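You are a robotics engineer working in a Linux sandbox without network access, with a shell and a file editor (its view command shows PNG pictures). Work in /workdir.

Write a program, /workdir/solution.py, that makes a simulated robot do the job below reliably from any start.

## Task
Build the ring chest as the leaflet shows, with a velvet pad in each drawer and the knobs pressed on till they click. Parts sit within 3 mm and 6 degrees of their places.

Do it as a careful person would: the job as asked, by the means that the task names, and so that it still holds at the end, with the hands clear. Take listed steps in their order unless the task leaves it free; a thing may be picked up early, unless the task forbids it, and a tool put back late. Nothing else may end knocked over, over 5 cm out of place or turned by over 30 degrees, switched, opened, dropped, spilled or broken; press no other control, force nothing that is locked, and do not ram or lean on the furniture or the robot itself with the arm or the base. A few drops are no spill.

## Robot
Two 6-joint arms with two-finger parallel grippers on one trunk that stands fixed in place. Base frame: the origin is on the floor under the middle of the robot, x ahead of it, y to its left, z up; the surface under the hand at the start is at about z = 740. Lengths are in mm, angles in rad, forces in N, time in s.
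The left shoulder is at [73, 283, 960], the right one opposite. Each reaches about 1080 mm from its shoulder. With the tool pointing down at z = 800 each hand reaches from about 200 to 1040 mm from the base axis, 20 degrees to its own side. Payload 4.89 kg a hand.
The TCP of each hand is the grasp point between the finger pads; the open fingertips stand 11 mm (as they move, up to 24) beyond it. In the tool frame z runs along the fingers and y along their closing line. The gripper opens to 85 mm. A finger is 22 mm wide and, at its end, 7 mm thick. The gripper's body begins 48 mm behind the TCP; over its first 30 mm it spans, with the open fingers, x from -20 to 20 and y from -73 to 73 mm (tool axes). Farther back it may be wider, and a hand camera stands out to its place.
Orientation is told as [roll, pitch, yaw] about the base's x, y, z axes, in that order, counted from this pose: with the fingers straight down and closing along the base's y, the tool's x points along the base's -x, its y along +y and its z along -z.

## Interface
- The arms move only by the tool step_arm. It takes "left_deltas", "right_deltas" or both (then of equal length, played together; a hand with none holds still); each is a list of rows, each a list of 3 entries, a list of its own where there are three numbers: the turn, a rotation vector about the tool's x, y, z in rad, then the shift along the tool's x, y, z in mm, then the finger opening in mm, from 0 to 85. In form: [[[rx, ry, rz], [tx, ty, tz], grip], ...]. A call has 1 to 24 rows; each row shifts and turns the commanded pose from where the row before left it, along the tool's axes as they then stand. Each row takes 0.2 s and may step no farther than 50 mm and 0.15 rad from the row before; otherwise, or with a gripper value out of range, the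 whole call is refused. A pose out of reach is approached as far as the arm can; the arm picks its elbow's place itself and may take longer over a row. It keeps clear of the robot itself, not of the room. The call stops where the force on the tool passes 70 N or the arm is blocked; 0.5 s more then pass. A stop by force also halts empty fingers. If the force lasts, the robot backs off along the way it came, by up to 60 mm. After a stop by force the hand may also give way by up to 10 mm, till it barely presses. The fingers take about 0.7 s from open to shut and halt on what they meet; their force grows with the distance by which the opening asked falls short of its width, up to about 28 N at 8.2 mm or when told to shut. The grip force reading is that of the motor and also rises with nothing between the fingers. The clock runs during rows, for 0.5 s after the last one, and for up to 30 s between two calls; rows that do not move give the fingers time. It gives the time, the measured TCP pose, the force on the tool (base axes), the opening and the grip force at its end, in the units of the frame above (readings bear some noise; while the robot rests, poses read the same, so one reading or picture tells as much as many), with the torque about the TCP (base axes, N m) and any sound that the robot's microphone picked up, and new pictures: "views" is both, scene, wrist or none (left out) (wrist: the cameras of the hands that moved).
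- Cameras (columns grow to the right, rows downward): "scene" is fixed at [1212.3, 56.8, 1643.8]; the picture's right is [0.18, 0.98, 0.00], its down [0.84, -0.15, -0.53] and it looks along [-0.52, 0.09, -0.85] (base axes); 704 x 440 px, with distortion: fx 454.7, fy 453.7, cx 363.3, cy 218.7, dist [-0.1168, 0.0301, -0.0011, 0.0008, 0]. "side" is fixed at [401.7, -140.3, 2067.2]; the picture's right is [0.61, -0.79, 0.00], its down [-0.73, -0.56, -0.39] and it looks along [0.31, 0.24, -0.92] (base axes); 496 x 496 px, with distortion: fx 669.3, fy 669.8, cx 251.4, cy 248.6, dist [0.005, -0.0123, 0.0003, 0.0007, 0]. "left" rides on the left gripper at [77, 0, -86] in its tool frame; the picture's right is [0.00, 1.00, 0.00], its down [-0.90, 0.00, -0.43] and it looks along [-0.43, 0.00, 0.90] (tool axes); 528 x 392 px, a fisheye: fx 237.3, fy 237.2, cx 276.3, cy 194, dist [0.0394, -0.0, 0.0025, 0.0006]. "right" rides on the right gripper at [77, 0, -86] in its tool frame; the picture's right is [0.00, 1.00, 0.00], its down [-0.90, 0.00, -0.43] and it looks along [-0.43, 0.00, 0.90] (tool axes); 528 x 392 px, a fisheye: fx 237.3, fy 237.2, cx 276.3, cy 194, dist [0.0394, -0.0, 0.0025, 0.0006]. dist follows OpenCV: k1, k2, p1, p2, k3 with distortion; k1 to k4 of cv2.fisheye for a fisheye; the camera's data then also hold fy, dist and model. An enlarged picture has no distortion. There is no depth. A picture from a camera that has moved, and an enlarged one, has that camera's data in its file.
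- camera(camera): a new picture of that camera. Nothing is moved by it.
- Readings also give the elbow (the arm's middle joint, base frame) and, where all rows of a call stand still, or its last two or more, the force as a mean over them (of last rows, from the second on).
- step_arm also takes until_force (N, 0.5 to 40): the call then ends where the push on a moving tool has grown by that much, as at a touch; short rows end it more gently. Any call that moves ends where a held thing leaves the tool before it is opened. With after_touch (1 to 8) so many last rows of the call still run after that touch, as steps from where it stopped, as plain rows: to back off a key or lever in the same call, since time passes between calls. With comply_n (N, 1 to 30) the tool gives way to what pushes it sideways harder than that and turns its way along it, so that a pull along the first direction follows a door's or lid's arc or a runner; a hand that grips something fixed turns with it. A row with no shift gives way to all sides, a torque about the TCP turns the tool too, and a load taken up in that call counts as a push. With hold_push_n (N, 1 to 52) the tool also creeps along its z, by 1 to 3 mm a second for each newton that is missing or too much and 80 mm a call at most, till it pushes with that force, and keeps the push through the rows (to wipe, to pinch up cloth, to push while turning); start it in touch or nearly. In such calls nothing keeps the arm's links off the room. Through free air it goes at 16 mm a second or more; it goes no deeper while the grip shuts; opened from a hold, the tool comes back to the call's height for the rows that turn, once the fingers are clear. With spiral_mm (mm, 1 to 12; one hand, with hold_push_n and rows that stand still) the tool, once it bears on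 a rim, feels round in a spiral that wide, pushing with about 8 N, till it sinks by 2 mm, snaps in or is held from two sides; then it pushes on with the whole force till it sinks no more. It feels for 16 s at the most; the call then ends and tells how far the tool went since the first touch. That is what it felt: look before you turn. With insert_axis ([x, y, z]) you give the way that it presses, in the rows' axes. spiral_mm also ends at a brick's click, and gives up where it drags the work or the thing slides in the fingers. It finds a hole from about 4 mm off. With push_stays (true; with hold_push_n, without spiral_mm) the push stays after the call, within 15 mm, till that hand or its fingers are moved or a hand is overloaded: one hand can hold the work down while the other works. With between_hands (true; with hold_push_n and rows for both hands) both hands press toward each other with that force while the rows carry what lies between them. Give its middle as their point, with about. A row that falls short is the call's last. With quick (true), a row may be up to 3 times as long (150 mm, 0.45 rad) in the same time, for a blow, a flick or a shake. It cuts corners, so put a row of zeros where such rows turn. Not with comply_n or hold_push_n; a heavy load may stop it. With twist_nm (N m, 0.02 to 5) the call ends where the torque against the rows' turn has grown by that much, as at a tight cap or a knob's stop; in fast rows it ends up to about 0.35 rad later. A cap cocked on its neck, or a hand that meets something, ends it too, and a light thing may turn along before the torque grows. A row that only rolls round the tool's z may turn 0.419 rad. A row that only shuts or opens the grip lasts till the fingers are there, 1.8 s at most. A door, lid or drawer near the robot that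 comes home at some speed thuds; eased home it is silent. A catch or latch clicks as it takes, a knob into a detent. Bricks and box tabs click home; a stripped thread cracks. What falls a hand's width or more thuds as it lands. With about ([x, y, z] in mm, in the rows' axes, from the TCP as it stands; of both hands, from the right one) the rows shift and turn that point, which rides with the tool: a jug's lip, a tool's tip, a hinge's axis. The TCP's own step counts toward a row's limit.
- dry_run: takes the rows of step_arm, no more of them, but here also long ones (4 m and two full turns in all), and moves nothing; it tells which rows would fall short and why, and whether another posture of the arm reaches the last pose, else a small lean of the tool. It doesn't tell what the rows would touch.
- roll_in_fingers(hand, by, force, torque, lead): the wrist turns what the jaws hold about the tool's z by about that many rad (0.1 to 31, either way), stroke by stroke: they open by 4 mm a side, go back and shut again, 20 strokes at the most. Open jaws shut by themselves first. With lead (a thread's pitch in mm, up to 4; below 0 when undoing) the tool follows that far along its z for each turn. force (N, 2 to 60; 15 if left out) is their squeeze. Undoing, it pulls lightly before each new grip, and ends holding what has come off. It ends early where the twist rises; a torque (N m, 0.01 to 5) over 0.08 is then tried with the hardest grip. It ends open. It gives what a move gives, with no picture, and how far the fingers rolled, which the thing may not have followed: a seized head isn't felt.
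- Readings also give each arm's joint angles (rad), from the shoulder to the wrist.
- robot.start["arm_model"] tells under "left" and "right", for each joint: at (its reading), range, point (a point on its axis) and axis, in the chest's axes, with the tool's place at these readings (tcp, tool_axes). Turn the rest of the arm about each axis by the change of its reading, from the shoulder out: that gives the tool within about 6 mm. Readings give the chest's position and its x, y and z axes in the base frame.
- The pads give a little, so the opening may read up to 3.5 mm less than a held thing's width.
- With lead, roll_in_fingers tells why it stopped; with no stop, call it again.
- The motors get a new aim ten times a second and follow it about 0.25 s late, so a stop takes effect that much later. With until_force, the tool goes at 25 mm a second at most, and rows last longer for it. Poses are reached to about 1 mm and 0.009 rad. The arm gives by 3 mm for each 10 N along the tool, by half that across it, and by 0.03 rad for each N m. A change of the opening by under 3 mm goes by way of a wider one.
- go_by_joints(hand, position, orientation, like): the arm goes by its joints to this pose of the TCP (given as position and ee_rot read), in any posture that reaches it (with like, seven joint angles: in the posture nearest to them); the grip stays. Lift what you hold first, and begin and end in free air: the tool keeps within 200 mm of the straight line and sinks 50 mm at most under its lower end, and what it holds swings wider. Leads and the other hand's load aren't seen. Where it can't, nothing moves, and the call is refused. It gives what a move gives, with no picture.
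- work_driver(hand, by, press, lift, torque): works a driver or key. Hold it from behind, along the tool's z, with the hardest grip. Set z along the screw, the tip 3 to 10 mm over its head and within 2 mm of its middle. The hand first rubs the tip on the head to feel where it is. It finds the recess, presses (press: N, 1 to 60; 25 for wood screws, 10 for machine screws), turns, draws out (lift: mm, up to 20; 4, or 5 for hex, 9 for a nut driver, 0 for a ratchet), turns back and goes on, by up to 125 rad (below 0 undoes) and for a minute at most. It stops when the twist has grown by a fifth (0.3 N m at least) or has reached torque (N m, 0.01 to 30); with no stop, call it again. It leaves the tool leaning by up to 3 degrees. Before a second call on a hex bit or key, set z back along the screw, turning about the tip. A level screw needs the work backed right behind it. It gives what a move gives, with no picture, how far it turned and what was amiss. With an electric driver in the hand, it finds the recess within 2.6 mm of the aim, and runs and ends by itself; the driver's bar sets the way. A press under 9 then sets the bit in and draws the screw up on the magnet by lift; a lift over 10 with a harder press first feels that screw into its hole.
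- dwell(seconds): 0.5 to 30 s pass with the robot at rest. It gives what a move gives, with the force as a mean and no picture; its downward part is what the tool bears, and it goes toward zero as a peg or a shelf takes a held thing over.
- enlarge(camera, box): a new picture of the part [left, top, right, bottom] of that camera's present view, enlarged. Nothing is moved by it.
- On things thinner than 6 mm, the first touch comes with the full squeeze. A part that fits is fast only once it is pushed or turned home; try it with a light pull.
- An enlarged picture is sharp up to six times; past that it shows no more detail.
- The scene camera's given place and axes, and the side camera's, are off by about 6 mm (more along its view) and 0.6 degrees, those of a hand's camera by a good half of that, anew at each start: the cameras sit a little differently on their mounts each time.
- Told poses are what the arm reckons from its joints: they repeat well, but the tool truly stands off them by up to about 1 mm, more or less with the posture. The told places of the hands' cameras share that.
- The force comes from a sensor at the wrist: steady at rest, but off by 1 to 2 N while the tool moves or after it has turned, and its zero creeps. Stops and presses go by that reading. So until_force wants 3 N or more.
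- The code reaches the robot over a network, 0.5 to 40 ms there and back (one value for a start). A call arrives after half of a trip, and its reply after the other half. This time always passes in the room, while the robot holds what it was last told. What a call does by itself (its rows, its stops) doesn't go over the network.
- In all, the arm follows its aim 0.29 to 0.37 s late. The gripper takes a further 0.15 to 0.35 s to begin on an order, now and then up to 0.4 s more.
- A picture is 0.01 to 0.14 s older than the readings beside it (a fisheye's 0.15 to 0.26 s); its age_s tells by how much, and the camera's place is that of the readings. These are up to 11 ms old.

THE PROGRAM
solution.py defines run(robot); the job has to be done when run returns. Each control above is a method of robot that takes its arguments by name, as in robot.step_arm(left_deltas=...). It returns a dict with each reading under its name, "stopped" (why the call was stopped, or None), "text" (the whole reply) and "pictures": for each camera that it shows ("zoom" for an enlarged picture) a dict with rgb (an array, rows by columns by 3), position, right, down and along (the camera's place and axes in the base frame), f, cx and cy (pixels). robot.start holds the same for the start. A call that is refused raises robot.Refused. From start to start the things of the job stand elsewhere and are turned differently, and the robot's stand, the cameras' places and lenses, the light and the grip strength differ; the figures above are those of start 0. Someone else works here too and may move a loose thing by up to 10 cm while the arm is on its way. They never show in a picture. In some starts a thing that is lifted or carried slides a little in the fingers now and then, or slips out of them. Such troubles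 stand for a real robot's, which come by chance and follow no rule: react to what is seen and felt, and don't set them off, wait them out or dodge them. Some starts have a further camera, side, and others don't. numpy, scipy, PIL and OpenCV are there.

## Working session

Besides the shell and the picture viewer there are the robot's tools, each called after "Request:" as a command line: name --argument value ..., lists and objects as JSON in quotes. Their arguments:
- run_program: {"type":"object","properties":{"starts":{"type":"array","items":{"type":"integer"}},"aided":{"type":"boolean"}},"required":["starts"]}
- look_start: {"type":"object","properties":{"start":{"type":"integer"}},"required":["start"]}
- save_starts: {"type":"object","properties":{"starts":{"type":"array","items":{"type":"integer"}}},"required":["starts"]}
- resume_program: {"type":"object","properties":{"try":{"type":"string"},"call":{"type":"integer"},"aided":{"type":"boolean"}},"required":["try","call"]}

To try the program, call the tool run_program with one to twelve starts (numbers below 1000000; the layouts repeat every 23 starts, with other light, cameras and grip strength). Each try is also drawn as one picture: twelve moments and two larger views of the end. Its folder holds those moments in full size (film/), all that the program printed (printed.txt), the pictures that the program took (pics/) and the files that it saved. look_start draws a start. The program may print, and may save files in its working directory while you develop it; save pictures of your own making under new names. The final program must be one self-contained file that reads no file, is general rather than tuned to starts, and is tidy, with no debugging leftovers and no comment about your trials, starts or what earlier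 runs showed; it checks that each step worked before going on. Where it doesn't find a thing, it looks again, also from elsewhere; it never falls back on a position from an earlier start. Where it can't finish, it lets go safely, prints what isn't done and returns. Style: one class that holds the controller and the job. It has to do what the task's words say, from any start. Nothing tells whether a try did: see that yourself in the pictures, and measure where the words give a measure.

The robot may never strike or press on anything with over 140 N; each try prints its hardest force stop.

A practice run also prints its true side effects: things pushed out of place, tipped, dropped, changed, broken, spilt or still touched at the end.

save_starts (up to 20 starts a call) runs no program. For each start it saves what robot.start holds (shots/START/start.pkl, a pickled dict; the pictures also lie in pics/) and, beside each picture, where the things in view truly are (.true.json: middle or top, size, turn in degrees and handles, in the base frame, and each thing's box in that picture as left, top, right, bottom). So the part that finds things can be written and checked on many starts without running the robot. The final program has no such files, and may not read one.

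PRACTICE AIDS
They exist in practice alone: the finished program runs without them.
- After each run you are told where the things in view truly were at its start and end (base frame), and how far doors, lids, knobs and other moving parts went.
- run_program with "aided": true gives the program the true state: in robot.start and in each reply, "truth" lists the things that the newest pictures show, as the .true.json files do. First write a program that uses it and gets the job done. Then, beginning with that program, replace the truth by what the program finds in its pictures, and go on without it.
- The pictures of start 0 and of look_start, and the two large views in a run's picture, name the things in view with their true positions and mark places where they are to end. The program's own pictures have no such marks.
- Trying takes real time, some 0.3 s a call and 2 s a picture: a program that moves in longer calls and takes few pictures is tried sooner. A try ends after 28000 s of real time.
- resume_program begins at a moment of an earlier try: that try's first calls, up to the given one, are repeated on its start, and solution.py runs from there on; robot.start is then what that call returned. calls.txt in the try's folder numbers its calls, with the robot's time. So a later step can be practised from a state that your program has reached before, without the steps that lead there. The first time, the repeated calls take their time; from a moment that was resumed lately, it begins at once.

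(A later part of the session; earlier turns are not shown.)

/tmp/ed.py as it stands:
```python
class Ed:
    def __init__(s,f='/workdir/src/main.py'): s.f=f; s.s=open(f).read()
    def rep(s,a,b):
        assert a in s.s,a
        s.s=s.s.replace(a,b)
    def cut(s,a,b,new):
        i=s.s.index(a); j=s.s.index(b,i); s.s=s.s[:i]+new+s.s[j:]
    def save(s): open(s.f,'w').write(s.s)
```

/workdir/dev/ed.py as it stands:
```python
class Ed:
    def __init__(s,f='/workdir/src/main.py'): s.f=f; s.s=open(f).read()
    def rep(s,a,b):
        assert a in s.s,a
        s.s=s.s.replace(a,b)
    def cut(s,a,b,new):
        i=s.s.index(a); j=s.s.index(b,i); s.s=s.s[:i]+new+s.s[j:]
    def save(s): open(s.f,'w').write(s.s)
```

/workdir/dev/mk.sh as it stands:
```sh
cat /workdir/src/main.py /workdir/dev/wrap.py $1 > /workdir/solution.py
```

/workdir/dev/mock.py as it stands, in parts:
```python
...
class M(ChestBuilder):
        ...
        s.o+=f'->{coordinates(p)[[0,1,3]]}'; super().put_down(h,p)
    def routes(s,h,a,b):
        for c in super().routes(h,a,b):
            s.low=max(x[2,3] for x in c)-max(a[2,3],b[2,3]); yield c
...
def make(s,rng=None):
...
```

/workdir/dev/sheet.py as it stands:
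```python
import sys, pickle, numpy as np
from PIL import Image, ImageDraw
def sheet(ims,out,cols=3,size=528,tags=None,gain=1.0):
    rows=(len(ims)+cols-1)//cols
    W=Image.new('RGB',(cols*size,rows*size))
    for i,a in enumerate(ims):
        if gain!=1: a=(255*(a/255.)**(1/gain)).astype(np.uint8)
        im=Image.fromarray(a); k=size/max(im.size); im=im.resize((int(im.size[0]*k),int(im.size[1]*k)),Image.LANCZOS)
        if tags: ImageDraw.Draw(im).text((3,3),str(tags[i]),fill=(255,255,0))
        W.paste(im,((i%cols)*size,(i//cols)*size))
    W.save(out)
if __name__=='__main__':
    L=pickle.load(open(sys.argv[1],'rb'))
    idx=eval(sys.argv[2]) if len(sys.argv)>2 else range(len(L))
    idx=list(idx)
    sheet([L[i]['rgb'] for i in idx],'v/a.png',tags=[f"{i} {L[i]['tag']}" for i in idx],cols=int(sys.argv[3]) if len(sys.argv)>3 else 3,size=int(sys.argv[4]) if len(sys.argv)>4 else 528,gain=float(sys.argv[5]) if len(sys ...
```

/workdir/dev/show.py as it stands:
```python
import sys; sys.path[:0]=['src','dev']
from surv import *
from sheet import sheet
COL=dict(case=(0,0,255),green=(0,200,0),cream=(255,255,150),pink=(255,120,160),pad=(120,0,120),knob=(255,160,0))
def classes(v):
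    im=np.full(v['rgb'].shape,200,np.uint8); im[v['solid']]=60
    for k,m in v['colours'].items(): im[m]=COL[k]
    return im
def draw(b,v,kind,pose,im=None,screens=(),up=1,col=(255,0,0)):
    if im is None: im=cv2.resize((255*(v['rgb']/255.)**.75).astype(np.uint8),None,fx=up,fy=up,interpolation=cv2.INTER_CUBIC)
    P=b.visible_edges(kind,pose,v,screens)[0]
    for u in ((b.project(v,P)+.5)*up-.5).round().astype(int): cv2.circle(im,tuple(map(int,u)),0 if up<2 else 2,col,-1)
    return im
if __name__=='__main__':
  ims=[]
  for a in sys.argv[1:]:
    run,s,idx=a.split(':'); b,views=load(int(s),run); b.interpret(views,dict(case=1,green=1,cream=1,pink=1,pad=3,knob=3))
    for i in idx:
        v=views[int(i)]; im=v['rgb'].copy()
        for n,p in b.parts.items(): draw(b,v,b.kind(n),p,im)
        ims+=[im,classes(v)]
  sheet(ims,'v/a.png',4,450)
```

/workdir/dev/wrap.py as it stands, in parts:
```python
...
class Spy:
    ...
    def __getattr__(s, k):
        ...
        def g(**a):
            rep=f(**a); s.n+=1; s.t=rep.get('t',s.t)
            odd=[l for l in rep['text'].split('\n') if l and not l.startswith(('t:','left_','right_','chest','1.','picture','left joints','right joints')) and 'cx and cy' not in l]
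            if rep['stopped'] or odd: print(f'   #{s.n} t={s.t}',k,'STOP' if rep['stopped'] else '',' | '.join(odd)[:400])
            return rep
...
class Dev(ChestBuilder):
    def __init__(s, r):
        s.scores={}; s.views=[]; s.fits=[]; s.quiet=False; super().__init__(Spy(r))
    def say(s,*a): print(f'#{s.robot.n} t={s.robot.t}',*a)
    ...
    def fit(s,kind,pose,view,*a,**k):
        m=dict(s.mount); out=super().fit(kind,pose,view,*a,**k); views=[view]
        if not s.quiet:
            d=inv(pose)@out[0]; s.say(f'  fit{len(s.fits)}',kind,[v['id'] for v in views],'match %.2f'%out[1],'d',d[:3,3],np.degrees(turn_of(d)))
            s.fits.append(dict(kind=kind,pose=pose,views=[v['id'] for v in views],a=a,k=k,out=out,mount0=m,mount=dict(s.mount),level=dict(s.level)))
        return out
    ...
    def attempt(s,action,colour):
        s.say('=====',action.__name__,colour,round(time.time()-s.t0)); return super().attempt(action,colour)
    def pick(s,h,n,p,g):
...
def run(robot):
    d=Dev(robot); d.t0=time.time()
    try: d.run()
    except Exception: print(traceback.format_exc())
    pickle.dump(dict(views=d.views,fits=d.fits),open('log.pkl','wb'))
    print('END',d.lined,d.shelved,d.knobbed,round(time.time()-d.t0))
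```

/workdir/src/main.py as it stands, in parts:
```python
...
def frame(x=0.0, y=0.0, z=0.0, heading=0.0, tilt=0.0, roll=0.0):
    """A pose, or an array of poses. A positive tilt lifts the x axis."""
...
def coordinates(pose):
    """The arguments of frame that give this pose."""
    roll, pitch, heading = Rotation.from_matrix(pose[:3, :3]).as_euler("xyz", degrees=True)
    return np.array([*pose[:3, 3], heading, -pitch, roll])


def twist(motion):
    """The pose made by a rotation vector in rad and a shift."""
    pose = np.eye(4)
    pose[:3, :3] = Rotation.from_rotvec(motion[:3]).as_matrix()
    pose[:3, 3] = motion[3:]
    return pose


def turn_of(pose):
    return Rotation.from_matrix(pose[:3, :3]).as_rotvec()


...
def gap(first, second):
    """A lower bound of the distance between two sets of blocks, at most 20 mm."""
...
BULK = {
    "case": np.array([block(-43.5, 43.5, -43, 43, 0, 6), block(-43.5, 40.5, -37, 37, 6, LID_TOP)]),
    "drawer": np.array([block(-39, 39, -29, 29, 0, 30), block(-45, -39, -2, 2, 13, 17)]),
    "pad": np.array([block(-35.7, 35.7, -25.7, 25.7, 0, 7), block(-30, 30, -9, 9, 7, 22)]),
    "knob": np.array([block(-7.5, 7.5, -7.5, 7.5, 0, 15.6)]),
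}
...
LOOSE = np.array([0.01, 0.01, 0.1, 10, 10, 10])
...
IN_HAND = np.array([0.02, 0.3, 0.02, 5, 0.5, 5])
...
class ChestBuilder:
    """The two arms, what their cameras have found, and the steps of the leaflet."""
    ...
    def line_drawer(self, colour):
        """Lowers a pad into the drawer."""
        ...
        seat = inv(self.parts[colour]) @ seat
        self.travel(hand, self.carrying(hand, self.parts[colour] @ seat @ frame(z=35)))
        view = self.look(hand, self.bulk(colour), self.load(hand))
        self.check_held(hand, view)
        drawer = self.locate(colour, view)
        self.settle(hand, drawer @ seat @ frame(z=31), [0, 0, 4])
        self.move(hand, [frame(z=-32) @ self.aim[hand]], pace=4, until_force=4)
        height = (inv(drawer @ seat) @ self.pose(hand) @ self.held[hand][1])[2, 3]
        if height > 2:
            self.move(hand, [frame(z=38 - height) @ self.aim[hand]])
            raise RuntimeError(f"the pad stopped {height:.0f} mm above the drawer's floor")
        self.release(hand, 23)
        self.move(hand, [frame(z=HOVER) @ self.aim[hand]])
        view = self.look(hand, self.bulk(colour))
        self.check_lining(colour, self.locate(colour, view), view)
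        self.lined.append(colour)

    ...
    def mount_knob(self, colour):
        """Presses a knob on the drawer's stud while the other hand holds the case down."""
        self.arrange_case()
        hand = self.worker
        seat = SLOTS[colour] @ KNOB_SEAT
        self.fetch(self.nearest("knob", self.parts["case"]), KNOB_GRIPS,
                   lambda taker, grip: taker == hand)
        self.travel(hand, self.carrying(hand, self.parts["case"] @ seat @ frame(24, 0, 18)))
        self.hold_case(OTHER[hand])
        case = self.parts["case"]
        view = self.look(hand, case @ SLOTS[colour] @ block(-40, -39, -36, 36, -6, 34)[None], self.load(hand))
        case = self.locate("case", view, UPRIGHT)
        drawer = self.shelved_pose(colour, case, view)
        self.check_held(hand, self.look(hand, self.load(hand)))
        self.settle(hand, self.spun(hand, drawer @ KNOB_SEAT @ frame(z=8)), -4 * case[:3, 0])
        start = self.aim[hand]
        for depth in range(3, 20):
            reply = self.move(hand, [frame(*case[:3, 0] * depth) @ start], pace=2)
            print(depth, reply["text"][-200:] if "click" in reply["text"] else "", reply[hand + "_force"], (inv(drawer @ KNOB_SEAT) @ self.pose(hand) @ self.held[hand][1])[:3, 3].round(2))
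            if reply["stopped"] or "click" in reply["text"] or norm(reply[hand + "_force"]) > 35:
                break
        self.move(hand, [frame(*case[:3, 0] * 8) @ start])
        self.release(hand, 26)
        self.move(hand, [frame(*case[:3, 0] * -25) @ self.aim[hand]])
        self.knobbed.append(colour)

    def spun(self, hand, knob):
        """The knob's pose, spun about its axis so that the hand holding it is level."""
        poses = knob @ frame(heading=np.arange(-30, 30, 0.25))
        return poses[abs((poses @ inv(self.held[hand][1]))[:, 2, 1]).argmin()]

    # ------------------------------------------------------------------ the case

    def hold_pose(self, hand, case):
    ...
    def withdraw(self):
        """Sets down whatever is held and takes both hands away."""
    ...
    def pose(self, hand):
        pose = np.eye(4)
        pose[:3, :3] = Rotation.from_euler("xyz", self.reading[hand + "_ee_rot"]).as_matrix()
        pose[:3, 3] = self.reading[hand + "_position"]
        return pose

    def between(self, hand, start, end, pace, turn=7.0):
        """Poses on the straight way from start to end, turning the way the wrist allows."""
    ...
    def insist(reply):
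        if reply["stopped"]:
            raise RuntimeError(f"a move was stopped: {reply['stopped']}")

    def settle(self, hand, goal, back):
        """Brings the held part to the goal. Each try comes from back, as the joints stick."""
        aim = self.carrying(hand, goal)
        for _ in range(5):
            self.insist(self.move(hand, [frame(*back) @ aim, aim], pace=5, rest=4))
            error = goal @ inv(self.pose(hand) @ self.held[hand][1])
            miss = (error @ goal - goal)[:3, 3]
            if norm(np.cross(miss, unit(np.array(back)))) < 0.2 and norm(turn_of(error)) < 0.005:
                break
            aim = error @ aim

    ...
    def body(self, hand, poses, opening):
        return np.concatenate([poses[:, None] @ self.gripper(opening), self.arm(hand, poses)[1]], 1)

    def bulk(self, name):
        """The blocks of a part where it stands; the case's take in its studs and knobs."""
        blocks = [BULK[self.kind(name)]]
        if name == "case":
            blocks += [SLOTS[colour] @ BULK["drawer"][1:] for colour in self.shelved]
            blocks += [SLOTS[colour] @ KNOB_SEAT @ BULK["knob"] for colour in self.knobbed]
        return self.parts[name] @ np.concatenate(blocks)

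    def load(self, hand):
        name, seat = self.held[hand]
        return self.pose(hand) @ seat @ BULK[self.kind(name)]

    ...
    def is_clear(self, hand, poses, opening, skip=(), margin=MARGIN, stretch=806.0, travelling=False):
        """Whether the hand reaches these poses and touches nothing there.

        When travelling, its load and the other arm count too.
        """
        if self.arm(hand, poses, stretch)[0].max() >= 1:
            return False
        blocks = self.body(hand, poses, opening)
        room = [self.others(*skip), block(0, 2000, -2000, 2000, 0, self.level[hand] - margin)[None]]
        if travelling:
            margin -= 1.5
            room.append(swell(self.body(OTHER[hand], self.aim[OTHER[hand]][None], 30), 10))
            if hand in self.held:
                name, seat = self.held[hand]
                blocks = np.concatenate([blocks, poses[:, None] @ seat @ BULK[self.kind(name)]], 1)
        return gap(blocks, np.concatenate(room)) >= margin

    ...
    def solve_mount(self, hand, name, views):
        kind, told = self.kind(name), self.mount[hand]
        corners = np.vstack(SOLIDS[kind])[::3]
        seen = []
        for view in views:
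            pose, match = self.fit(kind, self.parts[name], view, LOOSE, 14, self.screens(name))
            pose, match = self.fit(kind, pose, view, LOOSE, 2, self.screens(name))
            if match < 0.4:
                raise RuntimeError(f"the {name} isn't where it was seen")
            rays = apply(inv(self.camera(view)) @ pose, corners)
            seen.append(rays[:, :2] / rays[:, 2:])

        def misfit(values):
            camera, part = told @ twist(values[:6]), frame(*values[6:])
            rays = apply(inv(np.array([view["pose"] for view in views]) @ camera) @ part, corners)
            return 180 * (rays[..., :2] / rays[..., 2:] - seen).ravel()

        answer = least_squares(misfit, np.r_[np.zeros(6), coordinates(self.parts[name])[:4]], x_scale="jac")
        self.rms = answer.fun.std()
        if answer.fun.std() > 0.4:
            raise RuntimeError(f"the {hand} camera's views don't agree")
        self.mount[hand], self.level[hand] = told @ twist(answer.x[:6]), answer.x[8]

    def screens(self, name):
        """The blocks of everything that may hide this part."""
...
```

View /workdir/v/a.png

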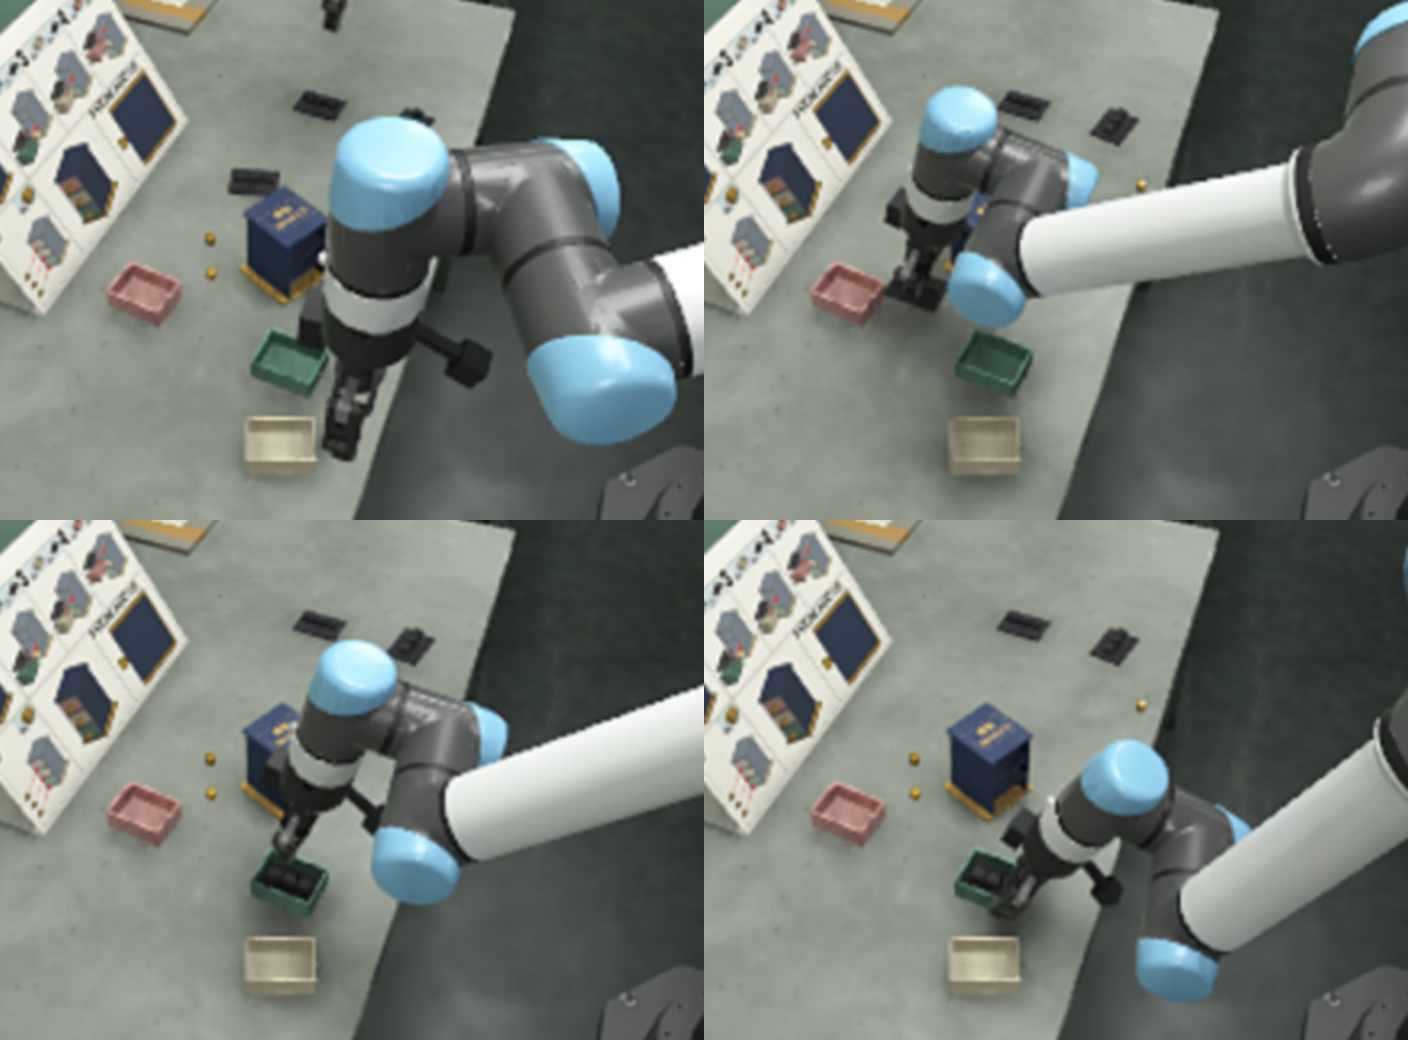

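```bash
cd /workdir && cat > /tmp/t.py <<'E'
import sys; sys.path[:0]=['src','dev']
from mock import *
import pickle
b=make(8); L=pickle.load(open('runs/012_start8/log.pkl','rb'))
b.parts=dict([f for f in L['fits'] if 'survey' in f][1]['parts'])
b.withdraw()
om=b.move
def move(h,c,*a,**k):
    st=b.aim[h]
    for s,e in zip([st]+c,c):
        P=b.between(h,s,e,3); B=b.body(h,P,b.opening[h])
        g=np.array([[gap(B[i,j],b.bulk('case')) for j in range(B.shape[1])] for i in range(len(P))])
        i,j=np.unravel_index(g.argmin(),g.shape)
        print(coordinates(e),'gap %.1f'%g.min(),j,coordinates(P[i]), min(gap(p@b.held[h][1]@BULK['pad'],b.bulk('case')) for p in P) if h in b.held else '')
    return om(h,c,*a,**k)
b.move=move
b.line_drawer('green'); b.withdraw()
E
python3 /tmp/t.py
```

```text
[869.  27. 844.  14.  12.   0.] gap 3.1 3 [836.  90. 867.  12.  11.   0.] 
[878.  29. 800.  14.  12.   0.] gap 20.0 0 [870.  27. 841.  14.  12.   0.] 
[883.  30. 775.  14.  12.   0.] gap 20.0 0 [879.  29. 797.  14.  12.   0.] 
[883.  30. 783.  14.  12.   0.] gap 20.0 0 [883.  30. 778.  14.  12.   0.] 20.0
[883.  30. 933.  14.  12.   0.] gap 20.0 0 [883.  30. 786.  14.  12.   0.] 20.0
[729. 330. 933.  -5.  12.   0.] gap 20.0 0 [882.  33. 933.  13.  12.   0.] 20.0
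[729. 330. 813.  -5.  12.   0.] gap 20.0 0 [729. 330. 930.  -5.  12.   0.] 20.0
[729. 330. 813.  -5.  12.   0.] gap 20.0 0 [729. 330. 813.  -5.  12.   0.] 20.0
[729. 330. 809.  -5.  12.   0.] gap 20.0 0 [729. 330. 811.  -5.  12.   0.] 20.0
[729. 330. 777.  -5.  12.   0.] gap 20.0 0 [729. 330. 806.  -5.  12.   0.] 20.0
[729. 330. 847.  -5.  12.   0.] gap 20.0 0 [729. 330. 780.  -5.  12.   0.] 
[ 600.  540. 1030.    0.   -0.    0.] gap 20.0 0 [727. 332. 849.  -5.  12.   0.] 
```

```bash
cd /workdir && cat > /tmp/e.py <<'E'
import sys; sys.path.insert(0,'dev')
from ed import Ed
e=Ed()
e.cut('''        start = self.aim[hand]
        width = max(self.reading[hand + "_gripper_width"], opening or 0)''','''    def routes(''','''        start = self.aim[hand]
        width = self.reading[hand + "_gripper_width"]
        widths = {width, opening or width}
        for margin in (15, 6):
            for corners in self.routes(hand, start, goal):
                poses = np.concatenate([self.between(hand, a, b, 10) for a, b in zip([start] + corners, corners)])
                midway = norm(poses[:, None, :3, 3] - [start[:3, 3], goal[:3, 3]], axis=2).min(1) > 3 * margin
                if all(self.is_clear(hand, some, width, margin=least, travelling=True)
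                       for some, least in ((poses[midway], margin), (poses[~midway], 2.5))
                       for width in widths if len(some)):
                    self.insist(self.move(hand, corners, opening, 20 if hand in self.held else 40, rest=3))
                    if norm(self.pose(hand)[:3, 3] - goal[:3, 3]) > 5:
                        self.aim[hand] = self.pose(hand)
                        raise RuntimeError(f"the {hand} hand fell short of its goal")
                    return
        raise RuntimeError(f"there is no clear way for the {hand} hand")

''')
e.rep("            margin -= 1.5\n","")
e.rep("if height > 2:","if height > 5:")
e.rep('''            self.insist(self.move(hand, [frame(*back) @ aim, aim], pace=5, rest=4))
''','''            lead = frame(*back) @ aim
            self.insist(self.move(hand, [lead @ frame(0, 2.5, 0, 0.8, 0.8, -0.8), lead, aim], pace=5, rest=4))
''')
e.rep('''            if norm(np.cross(miss''','''            print("      miss", miss, np.degrees(turn_of(error)))
            if norm(np.cross(miss''')
e.rep('''            pose, match = self.fit(kind, pose, view, LOOSE, 2, self.screens(name))
''','')
e.save()
w=Ed('dev/wrap.py')
w.rep("""        s.say('=====',action.__name__,colour,round(time.time()-s.t0)); return super().attempt(action,colour)""",
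"""        key=(action.__name__,colour)
        if s.skip_to and key!=s.skip_to: return True
        s.skip_to=None
        s.states[s.robot.n]=(key,copy.deepcopy({k:v for k,v in s.__dict__.items() if k not in ('robot','views','fits','states','edges','t0','moves')}))
        s.say('=====',*key,round(time.time()-s.t0)); return super().attempt(action,colour)
    def move(s,h,c,*a,**k):
        st=s.aim[h]; rec=dict(n=s.robot.n,hand=h,start=st,corners=c,held=dict(s.held),parts=dict(s.parts),op0=s.opening[h]); s.moves.append(rec)
        r=super().move(h,c,*a,**k); rec.update(op=s.opening[h],end=s.pose(h),force=r[h+'_force'])
        if 'until_force' in k: s.say('   touch',h,'short',(inv(c[-1])@s.pose(h))[:3,3],'F',r[h+'_force'],bool(r['stopped']))
        return r""")
w.rep("s.scores={};","s.scores={}; s.states={}; s.moves=[]; s.skip_to=None;")
w.rep("""    d=Dev(robot); d.t0=time.time()
""","""    if robot.start['t']>0:
        L=pickle.load(open('/workdir/runs/%s/log.pkl'%RESUME[0],'rb')); now=robot.start; robot.start=L['start']
        d=Dev(robot); key,state=L['states'][RESUME[1]]; d.__dict__.update(state); d.skip_to=key; d.robot.n=RESUME[1]
    else: d=Dev(robot)
    d.t0=time.time()
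""")
w.rep("fits=d.fits)","fits=d.fits,states=d.states,moves=d.moves,start=robot.start)")
w.rep("if rep['stopped'] or odd:","odd=[l for l in odd if 'changed by as much as was asked' not in l]\n            if odd:")
w.save()
E
python3 /tmp/e.py && sh dev/mk.sh && python3 -c "import solution" && python3 dev/mock.py 8 1 6
```

```text
8 3s 143c 1325r  pL^120 gL pL^30 cL pL^30 pL kL kL kL
1 3s 153c 1382r  pL^30 cL->[900.  40. -45.] gL pL^30 cL pL^30 pL kL kL kL
6 3s 126c 1103r  pL^30 cL->[920.  40. -60.] gL pR->[ 890. -120.  -27.] pL^70 cL pR^30 pL kL kL !!mount_knob cream: there is no clear way for the left hand
```

Request:
run_program --starts '[8]'

```text
start 8: the program ran to its end; ended at 270 s after 128 calls; force stops 0; side effects: none; picture: runs/013_start8/film.png
truly, at the start (base frame, mm): ring chest case middle [790.0, 179.0, 796.0], turned -117.0 degrees; ring drawer middle [728.0, 328.0, 755.0], turned -96.0 degrees; velvet ring pad middle [702.0, -166.0, 751.0], turned -12.0 degrees; ring drawer middle [701.0, 441.0, 755.0], turned -70.0 degrees; velvet ring pad middle [850.0, -167.0, 751.0], turned -95.0 degrees; ring drawer middle [941.0, 288.0, 755.0], turned -98.0 degrees; velvet ring pad middle [887.0, 32.0, 751.0], turned -76.0 degrees; brass drawer knob middle [878.0, 221.0, 748.0], turned 27.0 degrees; brass drawer knob middle [632.0, -45.0, 748.0], turned 92.0 degrees; brass drawer knob middle [903.0, 163.0, 748.0], turned 83.0 degrees
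truly, at the end (base frame, mm): ring chest case middle [792.0, 178.0, 796.0], turned -117.0 degrees; ring drawer middle [786.0, 182.0, 761.0], turned -117.0 degrees; velvet ring pad middle [705.0, 440.0, 766.0], turned -69.0 degrees; ring drawer middle [701.0, 441.0, 755.0], turned -70.0 degrees; velvet ring pad middle [850.0, -167.0, 751.0], turned -95.0 degrees; ring drawer middle [941.0, 288.0, 755.0], turned -98.0 degrees; velvet ring pad middle [788.0, 181.0, 760.0], turned -117.0 degrees; brass drawer knob middle [878.0, 221.0, 748.0], turned 27.0 degrees; brass drawer knob middle [632.0, -45.0, 748.0], turned 92.0 degrees; brass drawer knob middle [903.0, 163.0, 748.0], turned 83.0 degrees
.75 d [-0.17  0.39  0.34] [-0.    0.01 -0.1 ]
#89 t=185.4 ===== line_drawer cream 174
#98 t=200.8 survey [27, 28, 29, 30] case(793,178,-27) cream(705,441,21) pink(943,290,-8) pad 0(851,-168,-5) pad 1(704,-167,78) knob 0(902,161,1) knob 1(634,-47,2) knob 2(879,222,-1) min 0.82
#98 t=200.8 pick left pad 1 [ 703.67 -167.43  772.73   77.91   -0.     -0.  ]
#101 t=210.9   fit22 pad [31] match 0.76 d [1.7  0.88 0.02] [-0.   -0.    0.21]
#103 t=214.4    touch left short [-1.4  -2.17 -1.34] F [0.1, -0.1, 0.5] False
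Trouble: the fingers closed to 7 mm on the pad 1
#116 t=239.3 survey [32, 33, 34, 35] case(793,178,-27) cream(705,441,21) pink(943,289,-7) pad 0(851,-168,-5) pad 1(731,-107,64) knob 0(902,161,1) knob 1(879,223,-1) knob 2(634,-46,2) min 0.82
#116 t=239.3 pick left pad 1 [ 731.36 -107.31  772.68   64.07   -0.     -0.  ]
#119 t=249.3   fit24 pad [36] match 0.80 d [ 1.32  0.78 -0.03] [-0.   -0.    0.27]
#121 t=252.8    touch left short [-1.37 -2.5  -2.19] F [0.1, -0.1, 0.7] False
    width 18.2
#126 t=265.7   fit25 pad [37] match 0.36 d [-8.03  0.68  4.14] [0.86 0.9  0.11]
Trouble: the pad 1 isn't seen in the fingers
Traceback (most recent call last):
  File "solution.py", line 221, in attempt
    action(colour)
    ~~~~~~^^^^^^^^
  File "solution.py", line 250, in line_drawer
    self.check_held(hand, view)
    ~~~~~~~~~~~~~~~^^^^^^^^^^^^
  File "solution.py", line 550, in check_held
    raise RuntimeError(f"the {name} isn't seen in the fingers")
RuntimeError: the pad 1 isn't seen in the fingers

During handling of the above exception, another exception occurred:

Traceback (most recent call last):
  File "solution.py", line 1202, in run
    try: d.run()
         ~~~~~^^
  File "solution.py", line 211, in run
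    if not self.attempt(action, colour):
           ~~~~~~~~~~~~^^^^^^^^^^^^^^^^
  File "solution.py", line 1185, in attempt
    s.say('=====',*key,round(time.time()-s.t0)); return super().attempt(action,colour)
                                                        ~~~~~~~~~~~~~~~^^^^^^^^^^^^^^^
  File "solution.py", line 226, in attempt
    self.withdraw()
    ~~~~~~~~~~~~~^^
  File "solution.py", line 563, in withdraw
    self.park(hand)
    ~~~~~~~~~^^^^^^
  File "solution.py", line 631, in park
    self.travel(hand, home, 85)
    ~~~~~~~~~~~^^^^^^^^^^^^^^^^
  File "solution.py", line 648, in travel
    raise RuntimeError(f"the {hand} hand fell short of its goal")
RuntimeError: the left hand fell short of its goal

END ['green'] ['green'] [] 259
```

```bash
cd /workdir && sed -n 14,60p runs/013_start8/printed.txt | cut -c1-200 | head -42; python3 dev/rep.py '013*' 22 24 25 v37
```

```text
#38 t=74.2 pick left pad 2 [882.91  29.77 774.51  13.86  12.     0.  ]
#41 t=85.8   fit10 pad [16] match 0.83 d [1.33 1.86 0.37] [ 0.   -0.    0.17]
#43 t=89.3    touch left short [ 0.05 -0.72 -0.11] F [-0.1, 0.2, 0.0] False
    width 18.2
#48 t=101.6   fit11 pad [17] match 0.85 d [-0.37  0.07 -0.2 ] [-0.07 -0.04  0.31]
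#48 t=101.6   fit12 drawer [17] match 0.70 d [-1.31 -1.35 -0.24] [-0.   -0.   -0.45]
      miss [-1.05  1.01  1.18] [ 0.19  0.11 -0.05]
      miss [ 0.7   0.19 -0.32] [-0.15  0.03 -0.18]
      miss [-0.15  0.06  0.28] [0.08 0.12 0.21]
#51 t=109.5   settled 3 [ 0.16 -0.05 -0.28] [-0.07 -0.13 -0.21]
#52 t=112.4    touch left short [ 0.68 -1.23 -0.09] F [0.2, 0.2, 2.6] False
#55 t=115.8   fit13 drawer [18] match 0.59 d [-0.03 -0.02 -0.15] [ 0.   -0.   -0.06]
#55 t=115.8   fit14 pad [18] match 0.76 d [-0.39 -0.41  1.2 ] [-0.2   0.34 -0.2 ]
#56 t=118.8 ===== shelve_drawer green 101
#65 t=134.2 survey [19, 20, 21, 22] case(791,180,-27) green(734,329,-5) cream(705,441,21) pink(944,289,-10) pad 0(851,-168,-5) pad 1(704,-167,78) knob 0(902,161,-0) knob 1(634,-47,-1) knob 2(880,223,-
#67 t=139.9   fit16 case [23] match 0.95 d [0.12 0.16 0.15] [-0.08 -0.12  0.15]
#67 t=139.9 pick left green [706.58 331.03 765.26  -5.18  25.     0.  ]
#70 t=145.3   fit17 drawer [24] match 0.90 d [-1.46 -0.58  0.11] [-0.   -0.   -0.76]
#72 t=148.8    touch left short [ 1.02 -1.36 -1.94] F [0.3, -0.1, 0.1] False
    width 58.1
#76 t=155.2   fit18 drawer [25] match 0.74 d [-1.19  0.22  1.26] [0.09 0.04 0.22]
      miss [-0.61  1.44  0.92] [ 0.23  0.01 -0.45]
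      miss [-0.31  0.51  0.29] [-0.04 -0.05  0.49]
      miss [-0.14  0.04  0.24] [-0.14 -0.13 -0.34]
      miss [-0.3   0.23 -0.16] [0.11 0.   0.13]
#80 t=166.9   settled 4 [ 0.37 -0.07  0.16] [-0.09 -0.05 -0.13]
#81 t=170.4    touch left short [ 0.85 -1.27 -2.54] F [0.3, -0.5, -0.6] False
#85 t=178.5    touch left short [ 0.23 -1.41 -2.49] F [-1.0, 0.5, -0.5] False
#88 t=181.8   fit19 case [26] match 0.90 d [ 2.49 -0.01  0.07] [ 0.01 -0.    0.42]
#88 t=181.8   fit20 drawer [26] match 0.75 d [-0.17  0.39  0.34] [-0.    0.01 -0.1 ]
#89 t=185.4 ===== line_drawer cream 174
#98 t=200.8 survey [27, 28, 29, 30] case(793,178,-27) cream(705,441,21) pink(943,290,-8) pad 0(851,-168,-5) pad 1(704,-167,78) knob 0(902,161,1) knob 1(634,-47,2) knob 2(879,222,-1) min 0.82
#98 t=200.8 pick left pad 1 [ 703.67 -167.43  772.73   77.91   -0.     -0.  ]
#101 t=210.9   fit22 pad [31] match 0.76 d [1.7  0.88 0.02] [-0.   -0.    0.21]
#103 t=214.4    touch left short [-1.4  -2.17 -1.34] F [0.1, -0.1, 0.5] False
Trouble: the fingers closed to 7 mm on the pad 1
#116 t=239.3 survey [32, 33, 34, 35] case(793,178,-27) cream(705,441,21) pink(943,289,-7) pad 0(851,-168,-5) pad 1(731,-107,64) knob 0(902,161,1) knob 1(879,223,-1) knob 2(634,-46,2) min 0.82
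#116 t=239.3 pick left pad 1 [ 731.36 -107.31  772.68   64.07   -0.     -0.  ]
#119 t=249.3   fit24 pad [36] match 0.80 d [ 1.32  0.78 -0.03] [-0.   -0.    0.27]
#121 t=252.8    touch left short [-1.37 -2.5  -2.19] F [0.1, -0.1, 0.7] False
    width 18.2
#126 t=265.7   fit25 pad [37] match 0.36 d [-8.03  0.68  4.14] [0.86 0.9  0.11]
```

View /workdir/v/a.png

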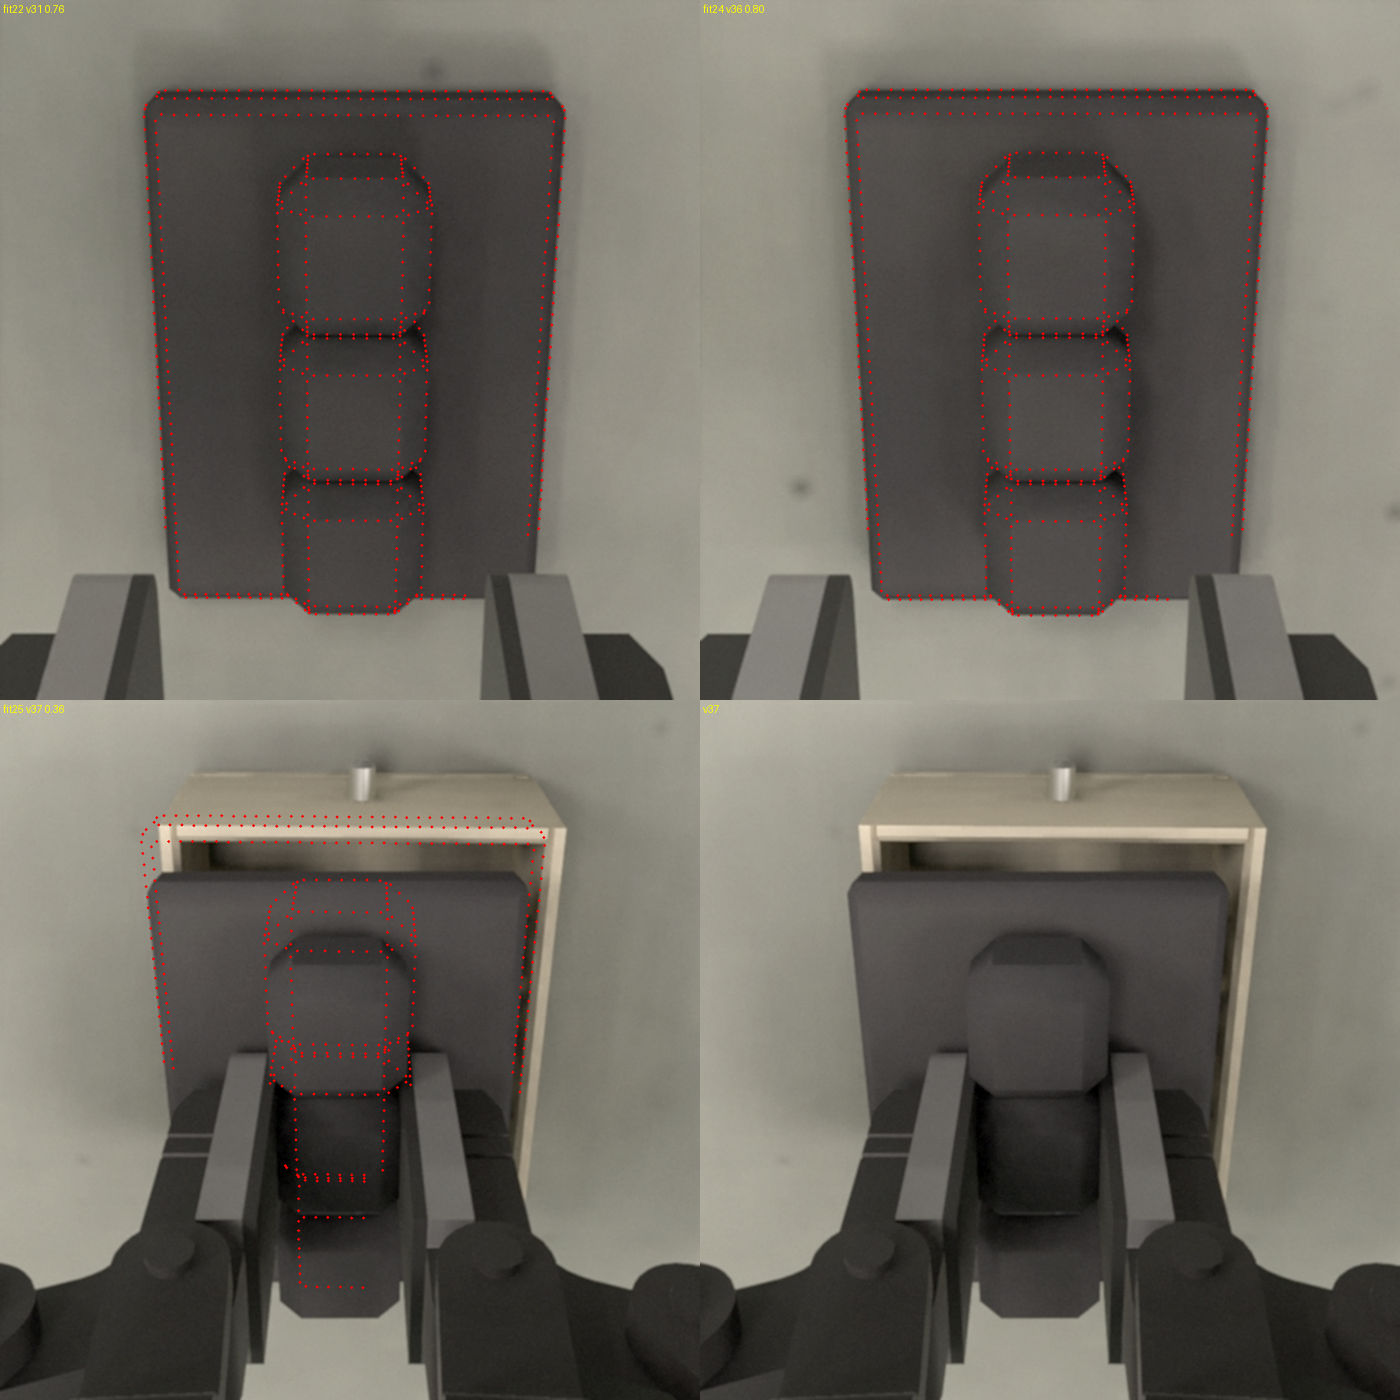

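```bash
cd /workdir && cat > dev/drift.py <<'E'
import sys,pickle,glob; sys.path[:0]=['src','dev']
from main import *
np.set_printoptions(precision=1,suppress=True,linewidth=160)
L=pickle.load(open(glob.glob(f'runs/{sys.argv[1]}')[0]+'/log.pkl','rb'))
for m in L['moves']:
    if m['hand']==sys.argv[2] and 'end' in m:
        g=(m['corners'] or [m['start']])[-1]; e=m['end']
        print(m['n'],coordinates(g).round().astype(int),e[:3,3]-g[:3,3],1000*turn_of(e@inv(g)))
E
python3 dev/drift.py '013*' left
```

```text
1 [ 790  190 1030    0    8    0] [ 0.4  0.2 -0.3] [-2.  -0.4 -0.3]
3 [ 790  430 1030    0    8    0] [0.8 0.1 0.2] [-2.   1.6 -0.3]
5 [ 600  540 1030    0    0    0] [ 0.1 -0.4 -0.6] [-0. -3. -1.]
11 [733 344 841 -78  10   0] [ 0.4 -0.1 -0.8] [-3.4 -0.7  1.5]
13 [689 335 828  -8  32   0] [ 0.  -0.3  0.2] [-2.4 -5.2 -1.3]
15 [729 315 841  62  10   0] [ 0.3 -0.5 -0.2] [-2.3 -3.2  2.4]
17 [754 326 840  -8 -12   0] [ 0.2 -0.7 -0.1] [-0.2 -1.4  0.8]
19 [ 600  540 1030    0    0    0] [ 0.4 -0.9 -0.8] [-2.  2. -2.]
29 [ 790  190 1030    0    8    0] [ 0.1 -0.6 -0.7] [-0.   1.6  3. ]
31 [ 790  430 1030    0    8    0] [ 0.3  0.  -0.3] [ 0.  -0.4  2. ]
33 [ 600  540 1030    0    0    0] [ 0.1 -0.6 -1. ] [-2.  2.  0.]
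39 [869  26 843  14  12   0] [ 0.6 -0.6 -0.1] [-1.8 -1.  -3.2]
41 [879  31 800  14  12   0] [ 0.8 -1.1  0.5] [-0.6 -1.8  3.1]
42 [884  32 776  14  12   0] [ 0.2 -0.7 -0.1] [-0.6 -1.8  3.1]
43 [884  32 776  14  12   0] [ 0.2 -0.7 -0.1] [-0.6 -1.8  3.1]
44 [884  32 784  14  12   0] [ 0.8 -0.6 -0.4] [-0.6 -1.8  3.1]
45 [729 330 813  -5  12   0] [ 0.6 -0.9 -1.2] [-2.1 -1.4  5.6]
48 [728 329 809  -6  12   0] [ 1.  -0.9 -1.2] [-3.4 -1.9  0.9]
49 [727 329 810  -6  12   0] [ 0.3 -1.2 -0.9] [-0.7 -2.4  4.1]
50 [728 330 810  -6  12   0] [ 0.3 -1.2 -1.2] [-2.2 -4.5  0.5]
51 [728 330 778  -6  12   0] [ 0.5 -1.3  0. ] [-2.  -2.5  0.5]
52 [728 330 778  -6  12   0] [ 0.6 -1.2 -0.9] [-2.  -2.5  0.5]
53 [728 330 848  -6  12   0] [ 1.  -1.1 -0.9] [-2.  -2.5  0.5]
55 [ 600  540 1030    0    0    0] [ 0.4 -1.3 -1.5] [-2.  2.  2.]
56 [ 790  190 1030    0    8    0] [ 1.1 -0.5 -0.8] [-3.  -1.4  3.6]
58 [ 790  430 1030    0    8    0] [ 1.1 -0.7 -1.3] [-3.  -1.4  3.6]
60 [ 600  540 1030    0    0    0] [ 0.6 -1.  -1.7] [-5.  2.  2.]
65 [694 229 870 -27  25   0] [ 0.7 -1.6 -0.9] [-1.5  1.1  4.7]
68 [677 334 829  -5  25   0] [ 0.8 -1.  -0.8] [-1.8  0.5  0.5]
70 [695 332 788  -6  25   0] [ 1.1 -1.2 -0.6] [-1.8  0.5  4.8]
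71 [705 331 766  -6  25   0] [ 1.6 -1.5 -1.3] [-1.8  0.5  4.8]
72 [705 331 766  -6  25   0] [ 1.6 -1.4 -1.3] [-1.8  0.5 -3.2]
73 [705 331 774  -6  25   0] [ 1.1 -1.1 -1.4] [-1.8  0.5 -3.2]
74 [681 236 772 -27  25   0] [ 0.9 -1.7 -1. ] [-6.5 -1.9  4. ]
76 [691 231 771 -27  25   0] [ 0.5 -1.5 -1. ] [-3.9 -0.2  7.8]
77 [690 232 772 -28  25   0] [ 0.9 -1.9 -1.2] [-3.3  0.7 -0.7]
78 [690 232 772 -27  25   0] [ 1.1 -2.1 -1.4] [-0.9  3.   5.2]
79 [690 233 772 -27  25   0] [ 1.4 -2.2 -1.2] [-2.8  2.9  2.9]
80 [732 211 772 -27  25   0] [ 1.1 -2.  -1.9] [-2.8  2.9  2.9]
81 [732 211 772 -27  25   0] [ 1.1 -2.  -1.9] [-2.8  2.9  2.9]
82 [692 232 787 -27  25   0] [ 1.  -2.5 -1.9] [-2.4  1.6  3.3]
83 [690 231 777 -27  30   0] [ 0.8 -2.2 -1.7] [-2.7 -4.6  2. ]
84 [734 209 777 -27  30   0] [ 0.7 -1.9 -2. ] [-2.7 -4.6  2. ]
85 [707 223 777 -27  30   0] [ 1.1 -2.  -2.1] [-3.2 -5.5  2. ]
86 [694 229 870 -27  25   0] [ 0.6 -2.  -1.9] [-4.4 -1.8  4.8]
88 [ 600  540 1030    0    0    0] [ 0.1 -1.8 -2.6] [-5. -4.  4.]
89 [ 790  190 1030    0    8    0] [ 0.8 -1.8 -1.5] [-0.   1.6  3. ]
91 [ 790  430 1030    0    8    0] [ 0.3 -1.1 -2.2] [-2.   1.6  1.7]
93 [ 600  540 1030    0    0    0] [ 0.4 -1.8 -3.2] [-4. -0.  2.]
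99 [ 704 -167  843   78    0    0] [ 1.8 -1.9 -1.6] [-4.3 -1.1  1.2]
101 [ 703 -166  798   78    0    0] [ 1.7 -1.9 -1.5] [-4.3 -1.1 -2.4]
102 [ 703 -166  773   78    0    0] [ 1.8 -1.8 -1.3] [-4.3 -1.1 -2.4]
103 [ 703 -166  773   78    0    0] [ 1.8 -1.8 -1.3] [-4.3 -1.1 -2.4]
104 [ 703 -166  773   78    0    0] [ 1.8 -1.8 -1.3] [-4.3 -1.1 -2.4]
105 [ 703 -166  843   78    0    0] [ 1.8 -1.6 -1.8] [-4.3 -1.1 -2.4]
106 [ 600  540 1030    0    0    0] [-0.4 -2.1 -3.6] [-3. -2.  4.]
107 [ 790  190 1030    0    8    0] [ 1.  -1.9 -3.2] [-5.   1.6  4.3]
109 [ 790  430 1030    0    8    0] [ 0.5 -1.6 -4. ] [-5.   1.6  4.3]
111 [ 600  540 1030    0    0    0] [ 0.1 -2.5 -4. ] [ 0. -2.  5.]
117 [ 731 -107  843   64    0    0] [ 1.7 -2.2 -2.4] [-7.6  0.4 -1.2]
119 [ 731 -106  798   64    0    0] [ 1.6 -3.  -2.3] [1.7 3.6 2.9]
120 [ 731 -106  773   64    0    0] [ 1.7 -2.3 -2.2] [0.9 1.8 2.9]
121 [ 731 -106  773   64    0    0] [ 1.6 -2.2 -1.4] [1.7 3.6 2.9]
122 [ 731 -106  781   64    0    0] [ 1.3 -2.1 -2.4] [0.9 1.8 2.9]
123 [705 441 811  21   0   0] [ 0.2 -1.9 -3.7] [-1.9 -0.7  4. ]
126 [705 441 811  21   0   0] [ 0.2 -2.  -3.7] [-1.9 -0.7  4. ]
127 [ 600  540 1030    0    0    0] [-0.7 -2.6 -4.8] [-2. -2.  3.]
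```

```bash
cd /workdir && cat > /tmp/t.py <<'E'
import sys,pickle,glob; sys.path[:0]=['src','dev']
from main import *
np.set_printoptions(precision=2,suppress=True,linewidth=160)
L=pickle.load(open('runs/013_start8/log.pkl','rb'))
class R: start=L['start']
b=ChestBuilder(R)
ms=[m for m in L['moves'] if m['hand']=='left' and 'end' in m]
E=np.array([m['end'][:3,3]-(m['corners'] or [m['start']])[-1][:3,3] for m in ms])
dE=np.diff(E,axis=0)
# regress drift on travel
D=np.array([(m['corners'] or [m['start']])[-1][:3,3]-m['start'][:3,3] for m in ms])
cum=np.cumsum(norm(D,axis=1)); n=np.arange(len(ms))
for nm,x in (('dist',cum),('calls',n),('allcalls',np.array([m['n'] for m in ms]))):
    P=np.array([m['end'][:3,3] for m in ms])
    A=np.c_[x,np.ones(len(x)),P]; c=np.linalg.lstsq(A,E,rcond=None)[0]; print(nm,c[0],(E-A@c).std(0))
E
python3 /tmp/t.py
```

```text
dist [ 0. -0. -0.] [0.37 0.32 0.39]
calls [ 0.   -0.03 -0.06] [0.37 0.28 0.36]
allcalls [ 0.   -0.02 -0.03] [0.37 0.28 0.4 ]
```

```bash
cd /workdir && cat > /tmp/e.py <<'E'
import sys; sys.path.insert(0,'dev')
from ed import Ed
e=Ed()
e.rep('''                    if norm(self.pose(hand)[:3, 3] - goal[:3, 3]) > 5:
                        self.aim[hand] = self.pose(hand)
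                        raise RuntimeError(f"the {hand} hand fell short of its goal")
                    return
''','''                    self.aim[hand] = frame(*(self.pose(hand) - goal)[:3, 3] / 2) @ goal
                    self.aim[hand] = self.aim[hand] @ twist([*turn_of(inv(goal) @ self.pose(hand)) / 4, 0, 0, 0])
                    if norm(self.pose(hand)[:3, 3] - goal[:3, 3]) > 5:
                        self.aim[hand] = self.pose(hand)
                        raise RuntimeError(f"the {hand} hand fell short of its goal")
                    return
''')
e.rep('''    def fit(self, kind, pose, view, freedom, reach, screens=(), pivot=None):
        """Fits a part's edges to a view, from up to reach mm away.

        The freedom is counted in the pivot's axes. Gives the pose and the share of its
        outline that lies on edges of the picture.
        """
''','''    def fit(self, kind, pose, view, freedom, reach, screens=(), pivot=None):
        """Fits a part's edges to a view, from up to reach mm away.

        The freedom is counted in the pivot's axes. Gives the pose and the share of its
        outline that lies on edges of the picture.
        """
        fits = [self.fit_within(kind, pose, view, freedom, reach / 2.5 ** k, screens, pivot)
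                for k in range(3) if reach / 2.5 ** k > 0.9]
        return max(fits, key=lambda fit: fit[1])

    def fit_within(self, kind, pose, view, freedom, reach, screens, pivot):
''')
e.rep("view, IN_HAND, 3,","view, IN_HAND, 8,")
e.save()
E
python3 /tmp/e.py && sh dev/mk.sh && python3 dev/rep.py '013*' 11 12 18 25 re
```

```text
11 0.8503401360544217 [0. 0. 0.]
12 0.6971153846153846 [ 0. -0.  0.]
18 0.7439353099730458 [0. 0. 0.]
25 0.7054794520547946 [ 7.32  0.15 -0.94]
```

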